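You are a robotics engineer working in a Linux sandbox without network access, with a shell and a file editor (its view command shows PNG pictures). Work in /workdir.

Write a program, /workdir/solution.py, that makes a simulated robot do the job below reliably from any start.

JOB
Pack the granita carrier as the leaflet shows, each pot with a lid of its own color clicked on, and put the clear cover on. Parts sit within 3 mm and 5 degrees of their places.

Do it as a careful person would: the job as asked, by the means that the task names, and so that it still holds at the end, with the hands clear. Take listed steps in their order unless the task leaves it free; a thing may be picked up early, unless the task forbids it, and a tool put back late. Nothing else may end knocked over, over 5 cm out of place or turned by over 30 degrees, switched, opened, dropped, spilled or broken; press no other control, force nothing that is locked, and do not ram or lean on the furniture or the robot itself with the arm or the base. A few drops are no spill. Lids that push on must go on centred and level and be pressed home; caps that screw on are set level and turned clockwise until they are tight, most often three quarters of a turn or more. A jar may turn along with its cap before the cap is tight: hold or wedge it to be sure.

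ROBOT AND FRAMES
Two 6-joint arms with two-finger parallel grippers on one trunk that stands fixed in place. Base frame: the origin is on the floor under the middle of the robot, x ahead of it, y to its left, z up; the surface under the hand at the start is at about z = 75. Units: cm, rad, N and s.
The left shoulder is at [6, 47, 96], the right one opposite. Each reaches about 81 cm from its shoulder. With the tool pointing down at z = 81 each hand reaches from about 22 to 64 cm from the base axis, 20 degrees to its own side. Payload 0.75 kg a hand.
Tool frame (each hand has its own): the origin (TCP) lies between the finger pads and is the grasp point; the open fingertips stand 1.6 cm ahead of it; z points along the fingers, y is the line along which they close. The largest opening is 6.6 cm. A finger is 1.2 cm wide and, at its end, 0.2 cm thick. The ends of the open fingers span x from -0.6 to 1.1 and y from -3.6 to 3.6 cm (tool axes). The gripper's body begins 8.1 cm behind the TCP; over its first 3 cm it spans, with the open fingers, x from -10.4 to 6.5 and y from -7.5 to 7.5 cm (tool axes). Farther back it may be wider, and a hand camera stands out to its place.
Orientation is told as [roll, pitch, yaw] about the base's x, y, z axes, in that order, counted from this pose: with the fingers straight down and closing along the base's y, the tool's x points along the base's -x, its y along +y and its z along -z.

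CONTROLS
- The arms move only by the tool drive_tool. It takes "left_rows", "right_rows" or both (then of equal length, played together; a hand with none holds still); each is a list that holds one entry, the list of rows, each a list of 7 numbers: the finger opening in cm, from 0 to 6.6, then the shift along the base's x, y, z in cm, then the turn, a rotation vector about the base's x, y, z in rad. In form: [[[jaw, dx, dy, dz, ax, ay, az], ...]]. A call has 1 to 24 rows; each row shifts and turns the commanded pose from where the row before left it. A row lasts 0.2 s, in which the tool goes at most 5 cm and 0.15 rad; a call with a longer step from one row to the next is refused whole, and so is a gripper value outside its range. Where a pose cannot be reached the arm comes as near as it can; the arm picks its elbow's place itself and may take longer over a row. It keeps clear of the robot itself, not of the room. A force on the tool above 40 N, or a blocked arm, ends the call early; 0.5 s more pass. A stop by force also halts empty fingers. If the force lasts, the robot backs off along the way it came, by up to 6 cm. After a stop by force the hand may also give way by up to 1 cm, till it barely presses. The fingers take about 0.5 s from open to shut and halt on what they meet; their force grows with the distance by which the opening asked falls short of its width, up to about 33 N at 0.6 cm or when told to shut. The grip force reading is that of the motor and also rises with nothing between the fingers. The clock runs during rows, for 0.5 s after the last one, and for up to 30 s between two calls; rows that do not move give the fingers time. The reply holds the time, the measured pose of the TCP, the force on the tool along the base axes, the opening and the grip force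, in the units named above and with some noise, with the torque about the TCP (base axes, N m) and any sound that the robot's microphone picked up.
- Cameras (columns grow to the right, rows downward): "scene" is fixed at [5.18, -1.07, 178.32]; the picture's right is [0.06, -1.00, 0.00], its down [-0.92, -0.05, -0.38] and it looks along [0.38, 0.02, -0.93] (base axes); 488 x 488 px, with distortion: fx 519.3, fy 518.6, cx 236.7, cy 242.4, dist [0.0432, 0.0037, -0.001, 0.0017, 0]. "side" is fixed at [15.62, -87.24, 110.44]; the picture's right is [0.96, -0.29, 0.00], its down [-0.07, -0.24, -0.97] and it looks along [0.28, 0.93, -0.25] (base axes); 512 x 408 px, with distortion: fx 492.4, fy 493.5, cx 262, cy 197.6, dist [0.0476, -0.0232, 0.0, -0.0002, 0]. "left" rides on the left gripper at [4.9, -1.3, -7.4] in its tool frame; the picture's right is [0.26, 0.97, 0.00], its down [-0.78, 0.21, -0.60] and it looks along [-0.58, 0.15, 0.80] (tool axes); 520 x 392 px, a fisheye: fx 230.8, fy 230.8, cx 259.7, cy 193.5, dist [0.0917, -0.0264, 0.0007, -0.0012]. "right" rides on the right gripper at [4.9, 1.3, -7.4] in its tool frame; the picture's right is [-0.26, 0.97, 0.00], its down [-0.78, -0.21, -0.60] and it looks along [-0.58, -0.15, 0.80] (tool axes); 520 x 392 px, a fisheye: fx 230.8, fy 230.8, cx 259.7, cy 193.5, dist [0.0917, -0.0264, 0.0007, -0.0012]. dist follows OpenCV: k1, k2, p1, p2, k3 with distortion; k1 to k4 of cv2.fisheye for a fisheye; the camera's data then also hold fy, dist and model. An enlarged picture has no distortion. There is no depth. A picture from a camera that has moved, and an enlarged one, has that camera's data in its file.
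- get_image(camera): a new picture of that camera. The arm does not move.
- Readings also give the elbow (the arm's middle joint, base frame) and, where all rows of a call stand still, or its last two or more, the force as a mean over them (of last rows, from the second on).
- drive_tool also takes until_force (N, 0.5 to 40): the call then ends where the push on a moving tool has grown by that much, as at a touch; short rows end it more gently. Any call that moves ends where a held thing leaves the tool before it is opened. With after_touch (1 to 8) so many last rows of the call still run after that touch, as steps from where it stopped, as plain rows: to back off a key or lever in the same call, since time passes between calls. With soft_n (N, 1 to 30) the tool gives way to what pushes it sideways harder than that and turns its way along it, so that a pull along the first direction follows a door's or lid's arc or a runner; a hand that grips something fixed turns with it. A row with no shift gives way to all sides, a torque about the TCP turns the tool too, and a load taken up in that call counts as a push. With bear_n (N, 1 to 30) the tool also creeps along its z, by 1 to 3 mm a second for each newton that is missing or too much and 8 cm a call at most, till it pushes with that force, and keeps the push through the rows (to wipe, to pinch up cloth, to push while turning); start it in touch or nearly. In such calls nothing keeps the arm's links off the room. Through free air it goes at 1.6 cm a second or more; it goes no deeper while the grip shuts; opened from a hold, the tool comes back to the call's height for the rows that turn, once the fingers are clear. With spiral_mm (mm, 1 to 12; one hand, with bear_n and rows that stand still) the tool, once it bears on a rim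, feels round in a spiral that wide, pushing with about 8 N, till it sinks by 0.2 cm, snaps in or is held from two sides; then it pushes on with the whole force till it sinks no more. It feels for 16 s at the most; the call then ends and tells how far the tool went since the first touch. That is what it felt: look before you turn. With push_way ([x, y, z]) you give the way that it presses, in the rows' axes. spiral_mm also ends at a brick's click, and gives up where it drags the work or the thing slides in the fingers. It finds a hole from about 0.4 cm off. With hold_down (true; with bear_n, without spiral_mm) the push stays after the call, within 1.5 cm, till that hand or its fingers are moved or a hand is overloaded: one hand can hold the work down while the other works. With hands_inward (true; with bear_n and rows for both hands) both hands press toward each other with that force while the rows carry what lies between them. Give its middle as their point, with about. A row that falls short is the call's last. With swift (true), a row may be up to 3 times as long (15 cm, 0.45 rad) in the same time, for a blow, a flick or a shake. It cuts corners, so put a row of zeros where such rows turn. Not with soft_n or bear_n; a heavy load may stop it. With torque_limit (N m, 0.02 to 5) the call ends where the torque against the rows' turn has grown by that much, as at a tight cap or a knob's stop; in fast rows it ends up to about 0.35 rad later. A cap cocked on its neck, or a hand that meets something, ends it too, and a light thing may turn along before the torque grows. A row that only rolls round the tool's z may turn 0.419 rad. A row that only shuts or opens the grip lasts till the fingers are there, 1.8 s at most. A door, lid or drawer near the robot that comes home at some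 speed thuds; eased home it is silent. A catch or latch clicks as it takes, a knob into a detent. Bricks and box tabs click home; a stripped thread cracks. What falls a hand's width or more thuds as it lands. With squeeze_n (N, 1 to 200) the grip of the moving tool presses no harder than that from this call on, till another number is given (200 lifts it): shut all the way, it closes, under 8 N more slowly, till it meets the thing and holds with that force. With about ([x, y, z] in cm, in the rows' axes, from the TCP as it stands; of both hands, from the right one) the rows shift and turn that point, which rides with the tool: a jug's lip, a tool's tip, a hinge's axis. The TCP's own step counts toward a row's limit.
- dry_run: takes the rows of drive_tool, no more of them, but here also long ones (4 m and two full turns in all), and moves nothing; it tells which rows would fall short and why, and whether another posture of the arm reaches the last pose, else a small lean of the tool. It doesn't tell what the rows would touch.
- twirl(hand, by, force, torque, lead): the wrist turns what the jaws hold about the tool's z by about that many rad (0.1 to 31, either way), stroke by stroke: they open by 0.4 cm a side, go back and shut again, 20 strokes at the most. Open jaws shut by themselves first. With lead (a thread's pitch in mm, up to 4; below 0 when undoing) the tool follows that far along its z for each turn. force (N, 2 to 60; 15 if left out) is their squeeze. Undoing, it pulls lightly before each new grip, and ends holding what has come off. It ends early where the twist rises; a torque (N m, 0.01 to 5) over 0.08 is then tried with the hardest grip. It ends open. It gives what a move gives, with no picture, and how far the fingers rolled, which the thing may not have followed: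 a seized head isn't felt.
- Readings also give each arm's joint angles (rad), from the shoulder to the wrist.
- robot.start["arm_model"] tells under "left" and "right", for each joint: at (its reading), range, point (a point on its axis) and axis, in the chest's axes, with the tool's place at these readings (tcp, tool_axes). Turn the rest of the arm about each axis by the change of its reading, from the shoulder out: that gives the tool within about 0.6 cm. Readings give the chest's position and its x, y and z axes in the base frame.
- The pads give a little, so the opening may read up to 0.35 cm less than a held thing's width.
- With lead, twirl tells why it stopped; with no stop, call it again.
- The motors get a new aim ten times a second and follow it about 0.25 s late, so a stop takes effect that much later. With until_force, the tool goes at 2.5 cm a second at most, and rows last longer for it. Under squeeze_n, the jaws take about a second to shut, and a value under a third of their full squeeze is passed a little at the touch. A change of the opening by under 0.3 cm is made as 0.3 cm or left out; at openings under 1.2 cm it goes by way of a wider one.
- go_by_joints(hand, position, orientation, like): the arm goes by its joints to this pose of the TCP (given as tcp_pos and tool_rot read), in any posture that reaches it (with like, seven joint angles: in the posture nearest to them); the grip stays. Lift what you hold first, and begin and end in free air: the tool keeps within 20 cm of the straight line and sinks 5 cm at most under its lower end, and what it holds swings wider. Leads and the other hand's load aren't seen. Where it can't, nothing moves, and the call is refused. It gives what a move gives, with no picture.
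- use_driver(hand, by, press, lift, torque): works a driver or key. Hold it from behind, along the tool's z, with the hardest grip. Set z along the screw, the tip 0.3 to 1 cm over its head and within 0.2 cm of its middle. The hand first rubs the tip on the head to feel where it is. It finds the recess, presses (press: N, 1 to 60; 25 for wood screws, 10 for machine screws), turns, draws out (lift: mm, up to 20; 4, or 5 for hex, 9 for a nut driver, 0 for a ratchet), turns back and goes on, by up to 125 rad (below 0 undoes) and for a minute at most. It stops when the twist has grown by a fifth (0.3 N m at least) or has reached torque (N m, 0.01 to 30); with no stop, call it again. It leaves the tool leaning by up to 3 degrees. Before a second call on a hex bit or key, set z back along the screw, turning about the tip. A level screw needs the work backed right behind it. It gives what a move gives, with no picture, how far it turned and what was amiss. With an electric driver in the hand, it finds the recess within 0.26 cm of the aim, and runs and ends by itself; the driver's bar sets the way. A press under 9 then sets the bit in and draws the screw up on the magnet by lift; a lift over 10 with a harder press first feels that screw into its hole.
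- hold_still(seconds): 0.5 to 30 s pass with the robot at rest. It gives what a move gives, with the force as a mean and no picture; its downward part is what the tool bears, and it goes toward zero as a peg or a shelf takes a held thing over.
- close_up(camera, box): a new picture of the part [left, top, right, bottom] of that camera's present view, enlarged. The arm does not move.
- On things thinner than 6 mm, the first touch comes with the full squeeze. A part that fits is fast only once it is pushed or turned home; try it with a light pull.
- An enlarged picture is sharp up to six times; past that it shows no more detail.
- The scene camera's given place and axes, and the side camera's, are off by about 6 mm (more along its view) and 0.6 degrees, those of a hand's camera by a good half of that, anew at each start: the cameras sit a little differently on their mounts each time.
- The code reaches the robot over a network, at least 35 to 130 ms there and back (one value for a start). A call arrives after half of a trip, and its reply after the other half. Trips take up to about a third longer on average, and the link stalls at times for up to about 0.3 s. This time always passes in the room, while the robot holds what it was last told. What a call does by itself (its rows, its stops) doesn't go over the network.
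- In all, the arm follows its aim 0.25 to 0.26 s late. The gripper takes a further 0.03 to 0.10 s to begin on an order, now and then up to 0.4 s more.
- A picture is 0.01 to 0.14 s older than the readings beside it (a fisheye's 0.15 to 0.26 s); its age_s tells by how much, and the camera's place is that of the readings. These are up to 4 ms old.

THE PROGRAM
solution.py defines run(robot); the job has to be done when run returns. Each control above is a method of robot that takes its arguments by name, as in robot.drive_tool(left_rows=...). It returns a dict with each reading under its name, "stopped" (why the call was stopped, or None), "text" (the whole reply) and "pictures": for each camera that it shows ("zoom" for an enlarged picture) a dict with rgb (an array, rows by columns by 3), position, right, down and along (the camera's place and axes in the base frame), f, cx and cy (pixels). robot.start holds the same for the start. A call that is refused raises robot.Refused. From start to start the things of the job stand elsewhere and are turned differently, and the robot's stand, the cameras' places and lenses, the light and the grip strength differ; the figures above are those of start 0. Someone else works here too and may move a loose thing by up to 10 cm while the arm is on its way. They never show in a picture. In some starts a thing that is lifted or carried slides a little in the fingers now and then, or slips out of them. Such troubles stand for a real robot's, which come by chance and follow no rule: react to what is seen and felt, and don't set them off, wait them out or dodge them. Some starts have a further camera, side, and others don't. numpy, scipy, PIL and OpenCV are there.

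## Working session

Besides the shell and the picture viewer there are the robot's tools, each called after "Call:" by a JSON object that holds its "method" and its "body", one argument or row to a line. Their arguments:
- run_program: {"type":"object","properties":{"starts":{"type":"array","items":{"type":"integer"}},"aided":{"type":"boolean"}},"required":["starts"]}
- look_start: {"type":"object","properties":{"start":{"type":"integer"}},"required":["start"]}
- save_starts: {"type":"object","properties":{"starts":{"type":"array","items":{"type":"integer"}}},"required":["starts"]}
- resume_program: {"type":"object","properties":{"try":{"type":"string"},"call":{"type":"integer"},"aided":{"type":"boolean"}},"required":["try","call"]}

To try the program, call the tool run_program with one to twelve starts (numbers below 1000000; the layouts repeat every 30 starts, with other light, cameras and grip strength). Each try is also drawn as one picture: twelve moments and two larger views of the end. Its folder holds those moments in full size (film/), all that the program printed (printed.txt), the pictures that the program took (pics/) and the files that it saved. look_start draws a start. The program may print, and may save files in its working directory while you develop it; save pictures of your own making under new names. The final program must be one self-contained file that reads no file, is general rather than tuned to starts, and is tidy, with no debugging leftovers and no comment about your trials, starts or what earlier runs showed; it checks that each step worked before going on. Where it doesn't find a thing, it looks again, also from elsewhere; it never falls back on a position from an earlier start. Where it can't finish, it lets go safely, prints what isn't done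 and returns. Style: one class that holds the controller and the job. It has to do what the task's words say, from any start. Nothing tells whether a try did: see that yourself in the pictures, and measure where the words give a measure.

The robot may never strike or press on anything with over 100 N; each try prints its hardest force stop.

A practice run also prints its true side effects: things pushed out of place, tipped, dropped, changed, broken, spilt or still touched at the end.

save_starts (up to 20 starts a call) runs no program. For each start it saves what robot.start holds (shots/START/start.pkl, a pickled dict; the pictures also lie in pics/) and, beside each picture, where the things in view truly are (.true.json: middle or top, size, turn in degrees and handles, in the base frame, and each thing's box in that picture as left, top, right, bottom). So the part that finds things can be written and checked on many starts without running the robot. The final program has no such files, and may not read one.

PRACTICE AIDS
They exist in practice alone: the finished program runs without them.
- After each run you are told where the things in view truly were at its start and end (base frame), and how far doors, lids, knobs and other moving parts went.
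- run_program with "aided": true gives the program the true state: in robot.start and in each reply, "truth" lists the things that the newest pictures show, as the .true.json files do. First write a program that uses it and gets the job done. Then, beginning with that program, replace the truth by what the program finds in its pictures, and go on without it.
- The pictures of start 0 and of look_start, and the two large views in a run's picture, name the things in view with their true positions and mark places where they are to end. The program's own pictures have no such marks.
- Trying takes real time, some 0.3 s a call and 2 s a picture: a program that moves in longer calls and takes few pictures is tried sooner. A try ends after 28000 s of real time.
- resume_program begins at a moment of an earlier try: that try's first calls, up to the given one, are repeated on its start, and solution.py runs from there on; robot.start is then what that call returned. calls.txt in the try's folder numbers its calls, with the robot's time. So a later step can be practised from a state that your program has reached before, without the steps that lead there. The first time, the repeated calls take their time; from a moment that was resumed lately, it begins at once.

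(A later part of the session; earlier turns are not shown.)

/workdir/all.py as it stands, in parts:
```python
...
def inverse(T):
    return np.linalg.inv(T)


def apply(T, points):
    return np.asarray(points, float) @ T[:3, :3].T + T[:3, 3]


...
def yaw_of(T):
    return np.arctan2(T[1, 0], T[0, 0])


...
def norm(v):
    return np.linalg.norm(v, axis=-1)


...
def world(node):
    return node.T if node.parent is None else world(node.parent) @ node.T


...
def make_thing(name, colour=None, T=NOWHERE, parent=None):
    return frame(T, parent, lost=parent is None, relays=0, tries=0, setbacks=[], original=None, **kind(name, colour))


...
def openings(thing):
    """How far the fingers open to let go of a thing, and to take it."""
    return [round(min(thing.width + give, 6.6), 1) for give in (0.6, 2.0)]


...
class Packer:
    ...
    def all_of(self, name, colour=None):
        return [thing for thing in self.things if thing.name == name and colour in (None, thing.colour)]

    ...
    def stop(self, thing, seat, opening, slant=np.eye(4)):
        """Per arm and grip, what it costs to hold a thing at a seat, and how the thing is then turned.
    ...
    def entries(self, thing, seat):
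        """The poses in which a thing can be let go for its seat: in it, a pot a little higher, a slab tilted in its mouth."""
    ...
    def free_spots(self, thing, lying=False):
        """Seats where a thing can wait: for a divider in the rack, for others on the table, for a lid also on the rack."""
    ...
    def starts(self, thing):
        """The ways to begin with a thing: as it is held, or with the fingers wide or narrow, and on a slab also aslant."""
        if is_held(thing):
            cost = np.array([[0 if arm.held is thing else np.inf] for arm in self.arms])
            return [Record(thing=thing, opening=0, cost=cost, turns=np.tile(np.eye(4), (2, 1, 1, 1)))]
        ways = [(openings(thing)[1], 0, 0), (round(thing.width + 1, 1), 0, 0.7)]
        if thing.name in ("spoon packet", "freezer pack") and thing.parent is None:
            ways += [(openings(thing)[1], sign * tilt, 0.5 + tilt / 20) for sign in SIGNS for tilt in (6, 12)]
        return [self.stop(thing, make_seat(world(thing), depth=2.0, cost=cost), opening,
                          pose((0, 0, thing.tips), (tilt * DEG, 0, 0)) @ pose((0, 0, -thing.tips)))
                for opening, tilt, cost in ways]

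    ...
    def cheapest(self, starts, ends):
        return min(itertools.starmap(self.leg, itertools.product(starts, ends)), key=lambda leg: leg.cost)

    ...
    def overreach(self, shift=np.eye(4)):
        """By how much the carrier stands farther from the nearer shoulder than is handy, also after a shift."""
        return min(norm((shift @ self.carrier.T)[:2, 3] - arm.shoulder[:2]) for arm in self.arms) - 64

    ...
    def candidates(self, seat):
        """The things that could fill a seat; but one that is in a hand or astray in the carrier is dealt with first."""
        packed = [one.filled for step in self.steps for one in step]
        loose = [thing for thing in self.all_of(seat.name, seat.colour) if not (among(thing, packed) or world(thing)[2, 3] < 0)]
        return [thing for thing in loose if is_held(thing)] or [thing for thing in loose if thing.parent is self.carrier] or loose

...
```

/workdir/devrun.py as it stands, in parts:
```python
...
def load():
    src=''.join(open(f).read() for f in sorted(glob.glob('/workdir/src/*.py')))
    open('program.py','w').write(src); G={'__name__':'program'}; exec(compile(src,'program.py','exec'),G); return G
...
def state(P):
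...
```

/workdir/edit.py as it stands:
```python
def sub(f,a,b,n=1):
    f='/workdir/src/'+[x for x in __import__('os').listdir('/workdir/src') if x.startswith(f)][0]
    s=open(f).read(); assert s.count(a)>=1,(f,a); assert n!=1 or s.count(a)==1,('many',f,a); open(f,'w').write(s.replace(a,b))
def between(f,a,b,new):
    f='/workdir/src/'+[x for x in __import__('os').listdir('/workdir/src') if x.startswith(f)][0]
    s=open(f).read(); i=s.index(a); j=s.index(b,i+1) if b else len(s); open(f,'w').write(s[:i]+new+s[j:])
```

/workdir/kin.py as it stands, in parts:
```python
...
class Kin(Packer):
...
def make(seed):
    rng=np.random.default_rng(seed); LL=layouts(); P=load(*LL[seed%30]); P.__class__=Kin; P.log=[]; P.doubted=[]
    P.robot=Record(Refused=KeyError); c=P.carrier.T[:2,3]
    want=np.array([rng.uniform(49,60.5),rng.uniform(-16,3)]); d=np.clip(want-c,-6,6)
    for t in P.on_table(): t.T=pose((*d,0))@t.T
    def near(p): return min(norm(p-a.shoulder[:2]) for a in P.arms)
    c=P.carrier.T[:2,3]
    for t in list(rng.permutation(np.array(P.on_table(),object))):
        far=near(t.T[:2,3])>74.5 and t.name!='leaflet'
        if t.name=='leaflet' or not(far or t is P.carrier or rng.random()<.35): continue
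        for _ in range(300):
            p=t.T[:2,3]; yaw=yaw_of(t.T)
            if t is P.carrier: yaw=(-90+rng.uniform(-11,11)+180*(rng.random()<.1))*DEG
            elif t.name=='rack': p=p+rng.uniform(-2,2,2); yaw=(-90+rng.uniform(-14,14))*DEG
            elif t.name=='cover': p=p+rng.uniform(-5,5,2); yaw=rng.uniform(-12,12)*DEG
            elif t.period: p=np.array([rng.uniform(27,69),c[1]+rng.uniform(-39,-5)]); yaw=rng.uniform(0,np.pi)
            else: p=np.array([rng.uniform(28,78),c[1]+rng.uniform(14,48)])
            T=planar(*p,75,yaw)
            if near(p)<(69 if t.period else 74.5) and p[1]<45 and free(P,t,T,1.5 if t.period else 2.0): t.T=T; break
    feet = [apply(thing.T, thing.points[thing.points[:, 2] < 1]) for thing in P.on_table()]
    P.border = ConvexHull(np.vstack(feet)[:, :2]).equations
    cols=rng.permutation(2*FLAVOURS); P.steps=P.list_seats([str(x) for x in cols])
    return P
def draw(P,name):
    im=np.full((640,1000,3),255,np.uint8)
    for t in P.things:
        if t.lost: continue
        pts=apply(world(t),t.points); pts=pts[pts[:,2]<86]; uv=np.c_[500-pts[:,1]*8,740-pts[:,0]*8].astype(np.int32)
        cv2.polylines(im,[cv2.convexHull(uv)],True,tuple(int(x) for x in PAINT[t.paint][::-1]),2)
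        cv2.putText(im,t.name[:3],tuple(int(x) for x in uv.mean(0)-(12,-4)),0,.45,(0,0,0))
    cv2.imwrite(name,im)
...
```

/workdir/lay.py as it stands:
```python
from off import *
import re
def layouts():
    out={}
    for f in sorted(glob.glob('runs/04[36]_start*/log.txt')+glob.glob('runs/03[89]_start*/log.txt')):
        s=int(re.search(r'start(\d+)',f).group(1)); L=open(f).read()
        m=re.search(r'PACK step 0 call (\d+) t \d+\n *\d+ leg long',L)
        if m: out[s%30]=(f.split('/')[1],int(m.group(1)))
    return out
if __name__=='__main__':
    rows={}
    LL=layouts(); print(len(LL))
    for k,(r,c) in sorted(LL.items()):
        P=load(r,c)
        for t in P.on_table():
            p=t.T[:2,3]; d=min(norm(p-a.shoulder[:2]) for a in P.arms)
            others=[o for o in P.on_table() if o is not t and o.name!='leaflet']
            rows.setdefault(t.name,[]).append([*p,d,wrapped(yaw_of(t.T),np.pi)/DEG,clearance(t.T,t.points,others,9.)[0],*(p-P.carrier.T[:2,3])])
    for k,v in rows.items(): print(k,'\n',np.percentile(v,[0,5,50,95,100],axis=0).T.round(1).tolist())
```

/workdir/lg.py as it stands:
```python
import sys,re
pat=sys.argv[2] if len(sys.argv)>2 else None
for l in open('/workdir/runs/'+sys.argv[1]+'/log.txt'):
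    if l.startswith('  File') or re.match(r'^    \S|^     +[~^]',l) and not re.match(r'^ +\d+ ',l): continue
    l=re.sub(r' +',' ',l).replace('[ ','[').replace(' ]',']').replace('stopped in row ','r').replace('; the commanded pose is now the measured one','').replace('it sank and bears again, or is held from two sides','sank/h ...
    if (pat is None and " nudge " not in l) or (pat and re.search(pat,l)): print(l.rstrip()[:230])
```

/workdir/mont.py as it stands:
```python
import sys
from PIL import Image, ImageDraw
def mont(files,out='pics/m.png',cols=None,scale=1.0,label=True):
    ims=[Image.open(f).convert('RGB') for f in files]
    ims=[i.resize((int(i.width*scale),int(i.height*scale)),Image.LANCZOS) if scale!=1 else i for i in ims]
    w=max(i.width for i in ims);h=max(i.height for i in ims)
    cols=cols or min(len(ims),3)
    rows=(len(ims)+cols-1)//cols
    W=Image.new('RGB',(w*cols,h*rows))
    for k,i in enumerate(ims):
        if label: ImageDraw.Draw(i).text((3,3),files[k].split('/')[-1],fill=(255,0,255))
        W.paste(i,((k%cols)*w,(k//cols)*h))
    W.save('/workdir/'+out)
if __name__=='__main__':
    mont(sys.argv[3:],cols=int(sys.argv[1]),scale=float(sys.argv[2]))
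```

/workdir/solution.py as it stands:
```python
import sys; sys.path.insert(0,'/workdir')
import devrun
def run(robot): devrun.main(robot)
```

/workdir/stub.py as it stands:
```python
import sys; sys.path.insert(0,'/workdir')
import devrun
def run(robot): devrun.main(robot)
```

```bash
cd /workdir && cat k0.txt k1.txt | cut -c1-200
```

```text
4 OK  [60. -6.] -79 legs 26 worst 25.9 t117 ['[-4.17 -3.58]', 'no hand can bring the spoon packet to its place']
5 OK  [58. -8.] -85 legs 28 worst 16.5 t95 []
6 OK  [55. -9.] -87 legs 28 worst 13.7 t99 []
7 OK  [56. -9.] -90 legs 27 worst 16.9 t77 []
8 OK  [53.  3.] -91 legs 21 worst 14.6 t40 []
9 OK  [ 59. -11.] -88 legs 29 worst 16.0 t88 []
10 OK  [ 59. -12.] -96 legs 27 worst 13.3 t65 []
11 OK  [50. -7.] -84 legs 23 worst 11.4 t55 []
12 BAD [52.  2.] -89 legs 4 worst 5.5 t68 ['[-2.18  1.22]', 'no hand can bring the freezer pack to its place']
13 OK  [59. -3.] -86 legs 23 worst 14.6 t51 ['[-4.49 -0.29]']
14 OK  [57. -9.] -91 legs 30 worst 13.8 t107 []
15 BAD [57. -1.] -84 legs 16 worst 14.2 t99 ['[-0.41 -0.29]', '[-2.34 -0.89]', 'no hand can bring the yellow lid to its place']
16 OK  [56. -8.] -99 legs 28 worst 15.9 t70 []
17 OK  [58. -6.] -99 legs 30 worst 22.6 t98 []
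18 OK  [54. -2.] -87 legs 22 worst 12.0 t39 []
19 OK  [54.  2.] -89 legs 20 worst 12.7 t29 []
34 OK  [54. -2.] -101 legs 21 worst 21.5 t56 []
35 OK  [53. -8.] -82 legs 25 worst 11.4 t54 []
36 OK  [51. -8.] -83 legs 24 worst 13.0 t72 []
37 OK  [56. -9.] -90 legs 26 worst 15.6 t57 []
38 OK  [55. -4.] -83 legs 23 worst 15.4 t49 []
39 OK  [55. -9.] -99 legs 25 worst 12.0 t57 []
40 OK  [57. -8.] 98 legs 31 worst 28.1 t130 []
41 OK  [58. -1.] -94 legs 23 worst 19.4 t81 ['[-1.88 -1.64]']
42 OK  [58. -8.] -80 legs 30 worst 19.8 t140 []
43 OK  [ 57. -15.] -83 legs 29 worst 11.6 t78 []
44 OK  [50. -9.] -83 legs 25 worst 13.9 t69 []
45 OK  [56. -6.] 81 legs 31 worst 15.6 t96 []
46 OK  [ 59. -15.] -92 legs 29 worst 13.9 t69 []
47 OK  [58. -2.] -95 legs 23 worst 19.3 t46 ['[-2.67 -2.27]']
48 OK  [53. -5.] -87 legs 22 worst 12.2 t43 []
49 OK  [53. -5.] -83 legs 23 worst 12.1 t44 []
50 OK  [58. -0.] -90 legs 23 worst 15.2 t60 ['[-2.16 -1.25]']
```

```bash
cd /workdir && cat > kd.py <<'E'
from kin import *
import io,contextlib
seed=int(sys.argv[1]); P=make(seed); P.mishaps=0
G['PATIENCE']=0
with contextlib.redirect_stdout(io.StringIO()) as o: P.run()
draw(P,'pics/k%d.png'%seed); pickle.dump((devrun.state(P)),open('pics/k%d.pkl'%seed,'wb')) if 0 else None
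for a in P.log[-3:]: print(*a)
seat=[s for s in P.steps[P.done] if s.filled is None][0]; things=P.candidates(seat); tw=make_thing(seat.name,seat.colour); n,w=openings(tw)
tw.original=things[0] if len(things)==1 else None
print('seat',world(seat)[:2,3],'things',[(world(t)[:2,3],round(yaw_of(world(t))/DEG)) for t in things])
starts=[s for t in things for s in P.starts(t)]; ends=[P.stop(tw,e,n) for e in P.entries(tw,seat)]
print('start',np.array([s.cost.min(1) for s in starts]).T); print('end',np.array([s.cost.min(1) for s in ends]).T)
for spot in P.free_spots(tw)[:24]:
    r=P.stop(tw,spot,w); a=P.cheapest(starts,[r]); b=P.cheapest([r],ends); print(spot.T[:2,3],round(yaw_of(spot.T)/DEG),a.arm.hand[0],'%.1f'%a.cost,b.arm.hand[0],'%.1f'%b.cost, r.cost.min(1),end=' | ')
E
for s in 3 12 15; do python3 kd.py $s | cut -c1-900; echo; done; python3 mont.py 2 0.7 pics/k3.png pics/k12.png pics/k15.png
```

```text
leg freezer pack right 0.0 12.111949385090622 [ 36.8 -10.8  75. ]
leg freezer pack left 29.99999999999999 4.927574453759053 [50.93  6.45 76.  ]
FAILED no hand can bring the spoon packet to its place
seat [43.99 -3.86] things [(array([ 68.99, -37.88]), 97)]
start [[inf inf inf inf inf inf]
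 [inf inf inf inf inf inf]]
end [[0.43 0.94 1.23 1.52]
 [0.41 0.93 1.22 1.52]]
[33.6 11.6] 0 l inf l 5.4 [0.04 2.24] | [36.8 11.6] 0 l inf l 5.3 [0.04  inf] | [41.6 11.6] 0 l inf l 5.3 [0.03  inf] | [ 30.4 -22. ] 0 l inf r 4.9 [ inf 0.03] | [ 33.6 -20.4] 30 l inf r 4.9 [inf  0.] | [ 30.4 -22. ] 30 l inf r 5.0 [inf  0.] | [44.8 19.6] 30 l inf l 5.4 [0.07  inf] | [ 30.4 -25.2] 30 l inf r 5.0 [inf  0.] | [36.8 -2.8] 60 l inf r 4.8 [0.2 0. ] | [36.8 -6. ] 60 l inf r 4.8 [0.38 0.  ] | [41.6 14.8] 60 l inf l 5.5 [0.09 0.44] | [ 35.2 -17.2] 60 l inf r 4.8 [inf  0.] | [38.4  0.4] 90 l inf r 4.8 [0.03 0.03] | [38.4 -2.8] 90 l inf r 4.8 [0.03 0.03] | [38.4  3.6] 90 l inf r 4.9 [0.02 0.04] | [ 36.8 -10.8] 90 l inf r 4.8 [0.07 0.03] | [ 38.4 -17.2] 120 l inf r 5.0 [0.58 0.1 ] | [ 36.8 -14. ] 120 l inf r 4.9 [0.17 0.09] | [49.6 37.2] 120 l inf l 5.3 [0.03  inf] | [ 27.2 -25.2] 120 l inf r 5.0 [0.96 0.09] | [33.6 11.6] 150 l inf l 6.4 [0.01  inf] | [ 38.4 -18.8] 150 l inf r 4.9 

leg short divider left 22.500000000000004 4.6886232453024945 [50.74  4.97 76.  ]
leg freezer pack right 15.000000000000018 4.63909879604457 [50.92 -8.23 76.  ]
FAILED no hand can bring the freezer pack to its place
seat [50.65 12.17] things [(array([ 65.41, -12.23]), 108)]
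start [[inf inf inf inf inf inf]
 [inf inf inf inf inf inf]]
end [[0.17 0.97 1.29 1.62]
 [ inf  inf  inf 3.14]]
[ 40.  -15.6] 0 l inf r 23.0 [ inf 0.02] | [ 30.4 -17.2] 0 l inf r 23.1 [ inf 0.03] | [33.6 29.2] 0 l inf l 4.7 [0.02  inf] | [ 43.2 -15.6] 0 l inf r 22.9 [ inf 0.02] | [ 35.2 -15.6] 30 l inf r 26.2 [inf  0.] | [ 30.4 -18.8] 30 l inf r 25.1 [inf  0.] | [36.8 29.2] 30 l inf l 4.6 [0.06  inf] | [ 33.6 -18.8] 30 l inf r 28.5 [ inf 0.01] | [38.4  0.4] 60 l inf l 4.7 [0.16 0.  ] | [36.8 -2.8] 60 l inf l 4.9 [0.19 0.  ] | [35.2 30.8] 60 l inf l 4.7 [0.12  inf] | [ 36.8 -10.8] 60 l inf l 10.6 [1.27 0.  ] | [38.4 -1.2] 90 l inf l 4.6 [0.03 0.03] | [38.4 -4.4] 90 l inf l 4.7 [0.04 0.03] | [40.   5.2] 90 l inf l 4.6 [0.02 0.07] | [38.4 -7.6] 90 l inf l 4.8 [0.07 0.03] | [38.4 -2.8] 120 l inf l 4.6 [0.   0.12] | [38.4 -6. ] 120 l inf l 4.6 [0.   0.08] | [32.  30.8] 120 l inf l 4.7 [0.01  inf] | [ 40.  -12.4] 120 l inf l 5.0 [0.22 0.09] | [ 40. -14.] 150 l inf l 6.1 [0.28 0.08] | [ 38.4 -10.8] 150 l

leg yellow lid right 29.99999999999999 8.522929496473509 [57.13 -7.35 80.85]
leg red lid left 45.00000000000001 8.7759746073798 [51.16 -7.95 80.85]
FAILED no hand can bring the yellow lid to its place
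seat [56.52 -1.38] things [(array([75.23, 24.57]), -1)]
start [[inf inf]
 [inf inf]]
end [[1.16]
 [1.31]]
[ 32.  -17.2] 0 l inf r 8.4 [0.53 0.  ] | [ 35.2 -18.8] 0 l inf r 8.3 [1.14 0.  ] | [33.6 19.6] 0 l inf l 7.8 [0.   1.47] | [ 32.  -20.4] 0 l inf r 8.4 [1.22 0.  ] | [36.8 21.2] 0 l inf l 7.8 [ 0. inf] | [ 35.2 -22. ] 0 l inf r 8.4 [ inf 0.01] | [33.6 16.4] 0 l inf l 7.8 [0.   0.78] | [33.6 22.8] 0 l inf l 7.9 [ 0. inf] | [ 43.2 -15.6] 0 l inf r 8.1 [1.86 0.09] | [ 32.  -23.6] 0 l inf r 8.5 [ inf 0.02] | [41.6 19.6] 0 l inf l 7.7 [ 0. inf] | [49.6 16.4] 0 l inf l 7.4 [ 0. inf] | [44.8 19.6] 0 l inf l 7.6 [ 0. inf] | [ 35.2 -25.2] 0 l inf r 8.4 [inf  0.] | [ 32.  -26.8] 0 l inf r 8.5 [ inf 0.14] | [ 35.2 -28.4] 0 l inf r 8.5 [ inf 0.05] | [39.22  6.78] -101 l inf l 11.0 [0.86 1.57] | [38.65  3.83] -101 l inf l 10.9 [0.87 1.15] | [37.52 -2.06] -101 l inf l 10.7 [0.91 0.93] | [36.96 -5.01] -101 l inf l 10.6 [0.93 0.89] | 
```

View /workdir/pics/m.png

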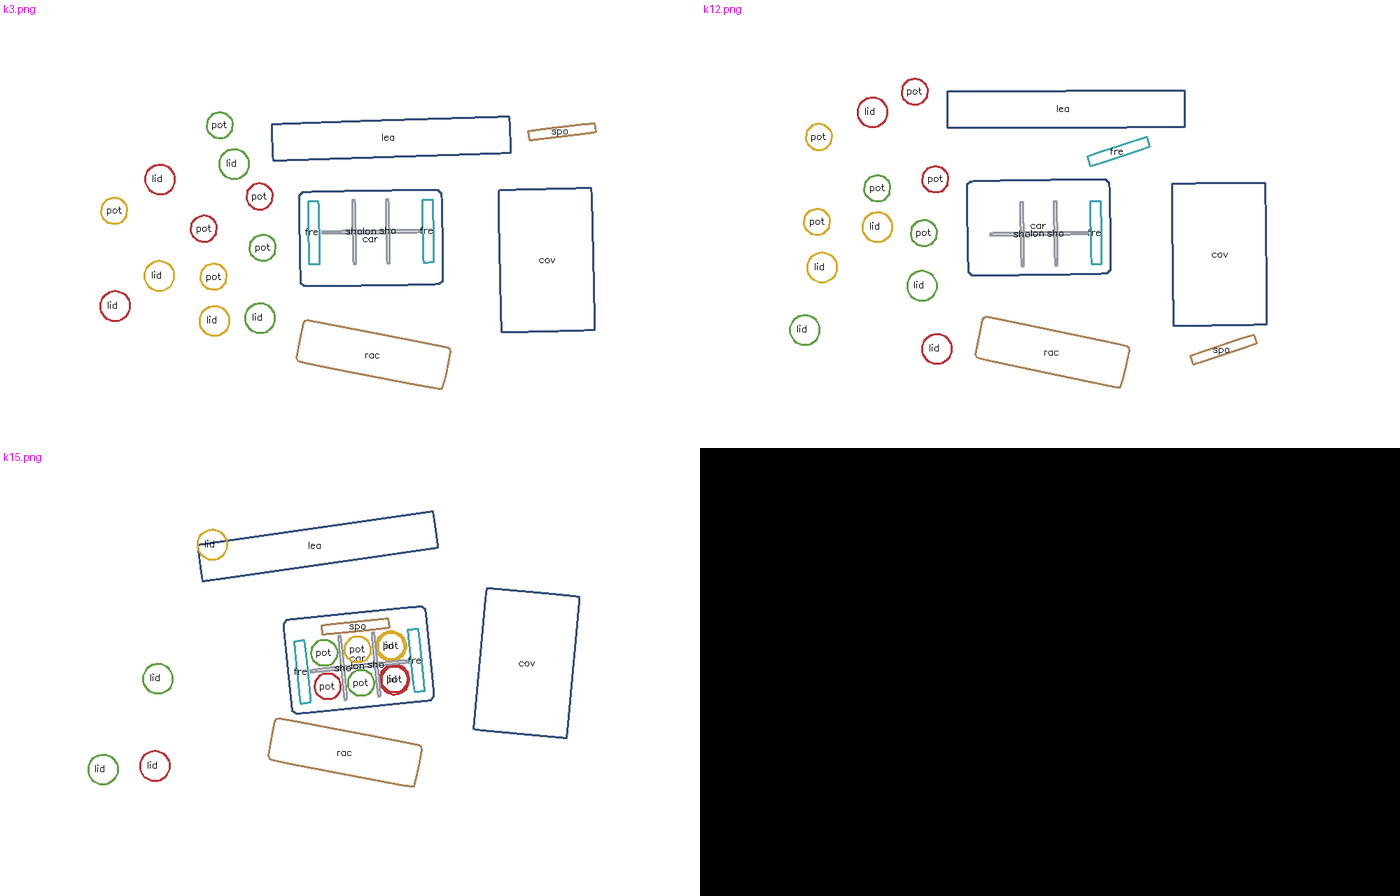

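```bash
cd /workdir && sleep 500; cat k0.txt k1.txt | awk '($1>19&&$1<34)||$1>50' | cut -c1-200
```

```text
20 BAD [52. -4.] -95 legs 4 worst 5.7 t66 ['[-0.76 -0.64]', 'no hand can bring the freezer pack to its place']
21 OK  [58. -4.] -81 legs 27 worst 25.9 t194 []
22 OK  [53. -6.] -79 legs 24 worst 11.5 t65 []
23 OK  [57. -4.] -86 legs 22 worst 20.4 t73 []
24 OK  [53. -8.] -83 legs 24 worst 15.1 t47 []
25 OK  [ 51. -14.] -91 legs 26 worst 12.1 t88 []
26 OK  [ 55. -11.] -90 legs 27 worst 16.0 t72 []
27 OK  [56. -9.] -91 legs 28 worst 17.1 t92 []
28 OK  [59.  1.] -96 legs 19 worst 12.2 t24 ['[-4.21  1.6 ]']
29 OK  [54. -6.] -82 legs 23 worst 12.9 t54 []
30 OK  [52. -8.] -80 legs 23 worst 18.8 t48 []
51 OK  [58. -6.] 81 legs 29 worst 29.0 t124 []
52 OK  [56. -5.] -81 legs 24 worst 14.0 t113 []
53 OK  [49. -2.] 81 legs 21 worst 15.9 t61 []
54 OK  [52. -6.] 95 legs 26 worst 11.1 t70 []
55 OK  [59. -2.] -84 legs 22 worst 15.2 t39 ['[-5.15 -1.93]']
56 OK  [ 57. -11.] -99 legs 31 worst 15.3 t89 []
57 OK  [56. -7.] 93 legs 29 worst 18.8 t84 []
58 OK  [53.  1.] -92 legs 20 worst 10.9 t20 []
59 OK  [56. -1.] -101 legs 22 worst 28.9 t62 []
60 OK  [ 53. -11.] 92 legs 30 worst 15.3 t94 []
61 OK  [53. -1.] 83 legs 22 worst 19.6 t57 []
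```

```bash
cd /workdir && sleep 120; cat k0.txt k1.txt | awk '($1>30&&$1<34)||$1>61' | cut -c1-200; python3 - <<'E'
from edit import *
sub('i','ways += [(openings(thing)[1], sign * tilt, 0.5 + tilt / 20) for sign in SIGNS for tilt in (6, 12)]',
'''ways += [(round(thing.width + 1.6 + tilt / 16, 1), sign * tilt, 0.5 + tilt / 20)
                     for sign in SIGNS for tilt in (6, 12, 20, 28)]''')
E
python3 lg.py 043_start91 'leg|PACK' | sed -n 1,16p; cat resb.sh exp4.py; (python3 kin.py 12 13 &) ; python3 kin.py 20 21
```

```text
31 BAD [56. -9.] -88 legs 4 worst 5.3 t68 ['[-1.02 -1.1 ]', 'no hand can bring the freezer pack to its place']
32 OK  [53. -5.] -100 legs 23 worst 12.5 t56 []
33 OK  [54. -4.] -101 legs 24 worst 15.6 t67 []
62 OK  [56. -2.] -98 legs 23 worst 25.1 t52 []
63 BAD [55.  3.] -82 legs 21 worst 13.5 t178 ['[-3.21  2.39]', 'no hand can bring the cover to its place']
 0 PACK step 0 call 0 t 34
 68 PACK step 0 call 68 t 524
 68 leg long divider right 22.50 4.81 [49.06 -2.66 76.]
 112 PACK step 0 call 112 t 648
 115 PACK step 1 call 115 t 654
 115 leg short divider right 15.00 4.63 [49.02 -5.65 76.]
 160 PACK step 1 call 160 t 821
 160 leg short divider left 37.50 5.49 [49.09 0.34 76.]
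 207 PACK step 1 call 207 t 1006
 210 PACK step 2 call 210 t 1018
 210 leg freezer pack right 15.00 4.59 [48.94 -12.86 76.]
 255 PACK step 2 call 255 t 1192
 255 leg freezer pack right 45.00 23.08 [32. 5.2 75.]
 277 PACK step 2 call 277 t 1294
 277 leg freezer pack left 15.00 4.68 [49.18 7.54 76.]
 324 PACK step 2 call 324 t 1423
cat > /workdir/solution.py <<EE
import sys; sys.path.insert(0,'/workdir')
import devrun, $3
def run(robot): devrun.main(robot,resume='/workdir/runs/$1/states/$(printf %04d $2).pkl',body=$3.body)
EE
def body(G,P,D):
    adv=P.advance
    def advance():
        if P.done>=1: raise SystemError('stop')
        return adv()
    P.advance=advance
    P.run()
12 OK  [52.  2.] -89 legs 21 worst 19.1 t52 []
20 OK  [52. -4.] -95 legs 22 worst 24.0 t61 []
```

```bash
cd /workdir && (python3 kin.py 31 32 &) ; python3 kd.py 63 | cut -c1-700; cat > exp5.py <<'E'
import numpy as np
def body(G,P,D):
    adv,st=P.advance,P.starts
    def advance():
        if P.done>=3: raise SystemError('stop')
        return adv()
    def starts(thing):
        w=st(thing)
        return [x for x in w if x.opening>5.0] if len(w)>4 and thing.relays==0 else w
    P.advance,P.starts=advance,starts
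    P.run()
E
bash resb.sh 043_start91 255 exp5
```

```text
31 OK  [56. -9.] -88 legs 27 worst 27.7 t88 []
leg yellow lid left 22.500000000000004 6.551183121835972 [56.45  9.07 80.85]
leg green lid left 22.500000000000004 6.1403821649775265 [50.51  8.19 80.85]
FAILED no hand can bring the cover to its place
seat [55.44  2.85] things [(array([ 51.49, -28.47]), 1)]
start [[inf inf]
 [0.  0.7]]
end [[0.22]
 [ inf]]
[41.6 27.6] 0 l inf l 6.4 [0.01  inf] | [ 41.6 -23.6] 0 r 4.5 l inf [ inf 0.01] | [43.2 32.4] 30 l inf l 5.8 [0.04  inf] | [ 54.4 -25.2] 30 r 4.5 l inf [inf  0.] | [43.2 30.8] 60 l inf l 5.8 [0.1 inf] | [ 41.6 -23.6] 60 r 4.5 l inf [ inf 0.01] | [44.8 32.4] 90 l inf l 5.7 [0.07  inf] | [ 49.6 -25.2] 90 r 4.5 l inf [ inf 0.07] | [44.8 30.8] 120 l inf l 5.9 [0.02  inf] | [ 44.8 -23.6] 120 r 4.5 l inf [ inf 0.12] | [48.  32.4] 150 l inf l 8.3 [ 0. inf] | [ 48.  -23.6] 150 r 4.5 l inf [ inf 0.05] | 
```

Call:
{"method": "resume_program", "body": {
  "try": "043_start91",
  "call": 255
}}

```text
start 91: the program ran to its end; ended at 552 s after 72 calls; force stops 0; side effects: none; picture: runs/047_start91/film.png
truly, at the start (base frame, cm): carrier base middle [49.5, -2.2, 77.1], turned -90.0 degrees; long divider middle [34.4, -10.0, 77.8], turned -84.0 degrees; short divider middle [29.0, -3.9, 77.8], turned -84.0 degrees; freezer pack middle [56.3, -19.8, 78.1], turned 165.0 degrees; short divider middle [30.3, -17.0, 77.8], turned -84.0 degrees; freezer pack middle [63.1, -9.3, 78.1], turned -86.0 degrees; spoon packet middle [30.2, -38.6, 77.8], turned 129.0 degrees; granita pot middle [49.3, 25.6, 77.7], turned 178.0 degrees; granita pot middle [59.8, 15.6, 77.7], turned 109.0 degrees; granita pot middle [62.5, 40.3, 77.7], turned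 -11.0 degrees; granita pot middle [48.6, 17.4, 77.7], turned -29.0 degrees; granita pot middle [71.9, 25.5, 77.7], turned 115.0 degrees; granita pot middle [56.8, 24.9, 77.7], turned -112.0 degrees; carrier cover middle [49.6, -35.3, 79.3], turned 2.0 degrees; pot lid middle [38.9, 36.0, 75.8], turned -60.0 degrees; pot lid middle [32.1, 12.1, 75.8], turned -91.0 degrees
truly, at the end (base frame, cm): carrier base middle [49.5, -2.2, 77.1], turned -90.0 degrees; long divider middle [48.4, -2.2, 77.6], turned -91.0 degrees; short divider middle [48.4, -5.2, 77.6], turned 180.0 degrees; freezer pack middle [48.5, -12.4, 79.1], turned 180.0 degrees; short divider middle [48.5, 0.7, 77.6], turned 0.0 degrees; freezer pack middle [48.7, 7.9, 79.1], turned -1.0 degrees; spoon packet middle [30.2, -38.6, 77.8], turned 129.0 degrees; granita pot middle [49.3, 25.6, 77.7], turned 178.0 degrees; granita pot middle [59.8, 15.6, 77.7], turned 109.0 degrees; granita pot middle [62.5, 40.3, 77.7], turned -11.0 degrees; granita pot middle [48.6, 17.4, 77.7], turned -29.0 degrees; granita pot middle [71.9, 25.5, 77.7], turned 115.0 degrees; granita pot middle [56.8, 24.9, 77.7], turned -112.0 degrees; carrier cover middle [49.6, -35.3, 79.3], turned 2.0 degrees; pot lid middle [38.9, 36.0, 75.8], turned -60.0 degrees; pot lid middle [32.1, 12.1, 75.8], turned -91.0 degrees
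EXC 3, in run
    self.advance()
    ~~~~~~~~~~~~^^
  File "/workdir/exp5.py", line 5, in advance
    if P.done>=3: raise SystemError('stop')
                  ^^^^^^^^^^^^^^^^^^^^^^^^^
SystemError: stop
```

```bash
cd /workdir && python3 lg.py 047_start91 | grep -v nudge | cut -c1-200 | head -16; python3 mont.py 3 0.8 runs/047_start91/dbg/00[1-6].jpg
```

```text
 0 PACK step 2 call 255 t 6
 0 leg freezer pack right 15.00 15.83 [38.4 0.4 75.]
 2 obs [1] share [0.97] n [85] fix [0.04 0.16 0.33 0. 0.2 0.] freez [-2.49 0.84 -0. -0. -0. -0.06] w 5.24
 4 obs [2] share [0.97] n [96] fix [-0. 0.02 0.5 -0.08 0.12 -0.] freez [-0.38 -0.03 -0. -0. -0. 0.09] w 5.24
 10 gripped [-0.1 -0.09 -0.14] 1.76
 13 slide [4.3 -0.61 1.81 -0.98 -3.08 1.07] [7.75]
 13 obs [3] share [0.97] n [69] fix [0. 0. 0. -0. -0. 0.] freez [0.09 0.05 0.27 -0.05 -0.35 0.07] w 1.73
 22 PACK step 2 call 277 t 40
 22 leg freezer pack left 15.00 4.63 [49.18 7.54 76.]
 26 obs [4] share [0.98] n [61] fix [0.04 0.04 0.26 0.01 0.01 0.] freez [-0.6 0.63 -0. -0. 0. -0.47] w 3.75
 28 obs [5] share [0.94] n [102] fix [0.07 -0. 0.35 -0.12 0.06 0.] freez [0. 1.08 -0. -0. -0. -0.16] w 3.75
 33 gripped [0.09 0.18 -0.09] 1.73
 39 side [0.88] [2.62 -4.13 -3.35 0.5 0.22 0.13]
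 39 slide [0.47 0.66 0.54 0.52 0.24 0.63] [11.22]
 39 obs [6, 7, 8] share [0.89 0.93] n [152 1084] fix [1.08 0.36 -0.61 -0.16 0.21 0.09] freez [-0.05 0.06 -0.01 0.05 -0.12 0.04] carri [-0.02 0.01 0. 0. -0. 0.01] w 1.73
 43 side [0.86] [2.96 -3.75 -3.35 0.43 0.26 0.14]
```

View /workdir/pics/k63.png

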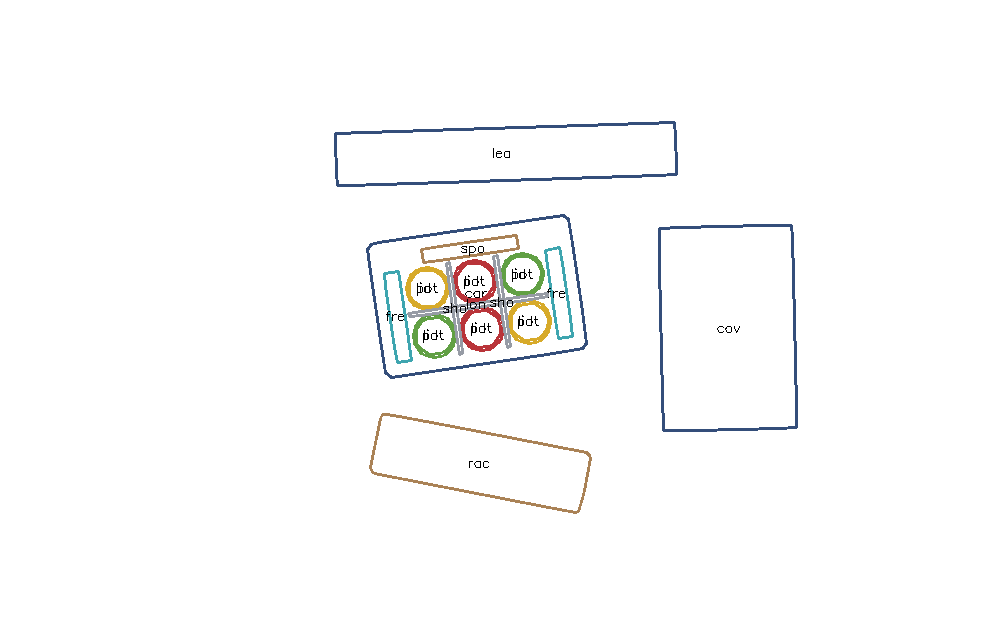

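```bash
cd /workdir && python3 - <<'E'
from edit import *
between('k','    def overreach(self','    def draw_near','''    def overreach(self, shift=np.eye(4)):
        """By how much the carrier, also after a shift, stands farther away than is handy.

        That counts for the nearer hand, and for the wrist of the hand that will bring the cover.
        """
        T, shoulders = shift @ self.carrier.T, np.array([arm.shoulder[:2] for arm in self.arms])
        beside_cover = shoulders[norm(shoulders - world(self.all_of("cover")[0])[:2, 3]).argmin()]
        wrists = apply(T, [(18 * s, 0, 0) for s in SIGNS])[:, :2]
        return max(norm(shoulders - T[:2, 3]).min() - 64, norm(wrists - beside_cover).min() - 55.3)

''')
E
python3 - <<'E'
from lay import *
print([(k,round(float(load(*v).overreach()),1)) for k,v in sorted(layouts().items())])
E
(python3 kin.py 63 64; python3 kin.py 21 22) & (python3 kin.py 4 5; python3 kin.py 59 60); wait
```

```text
[(0, -0.9), (1, -1.4), (2, 4.2), (3, 1.8), (4, 2.6), (5, -4.0), (6, -3.7), (7, -9.8), (8, 0.6), (9, -6.0), (10, -3.8), (11, 0.7), (12, 2.9), (13, -3.1), (14, -1.1), (15, -1.3), (16, 1.4), (17, 2.1), (18, -4.3), (19, 3.3), (20, 0.2), (21, 1.7), (22, 0.9), (23, 1.8), (24, -1.8), (25, -0.3), (26, -0.9), (27, -1.5), (28, 0.8), (29, 3.4)]
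63 OK  [55.  3.] -82 legs 22 worst 13.1 t59 ['[-3.96 -0.58]']
4 OK  [60. -6.] -79 legs 24 worst 18.4 t70 ['[-4.51 -2.16]']
21 OK  [58. -4.] -81 legs 21 worst 12.0 t54 ['[-7.4  -1.21]']
59 OK  [56. -1.] -101 legs 22 worst 28.9 t82 []
```

```bash
cd /workdir && python3 - <<'E'
s=open('kin.py').read()
s=s.replace("elif t.period: p=","elif t.name=='spoon packet': p=np.array([rng.uniform(27,48),c[1]+rng.uniform(-39,-10)]); yaw=rng.uniform(0,np.pi)\n            elif t.period: p=")
s=s.replace("if near(p)<","q=apply(inverse(P.leaflet.T),(*p,75))\n            if not(abs(q[0])<25 and q[1]>-1) and near(p)<")
open('kin.py','w').write(s)
E
python3 build.py | tail -1; cp stub.py solution.py; (nohup nice -n 15 python3 kin.py 100 150 > k2.txt 2>&1 &)
```

```text
lines 1879 long []
```

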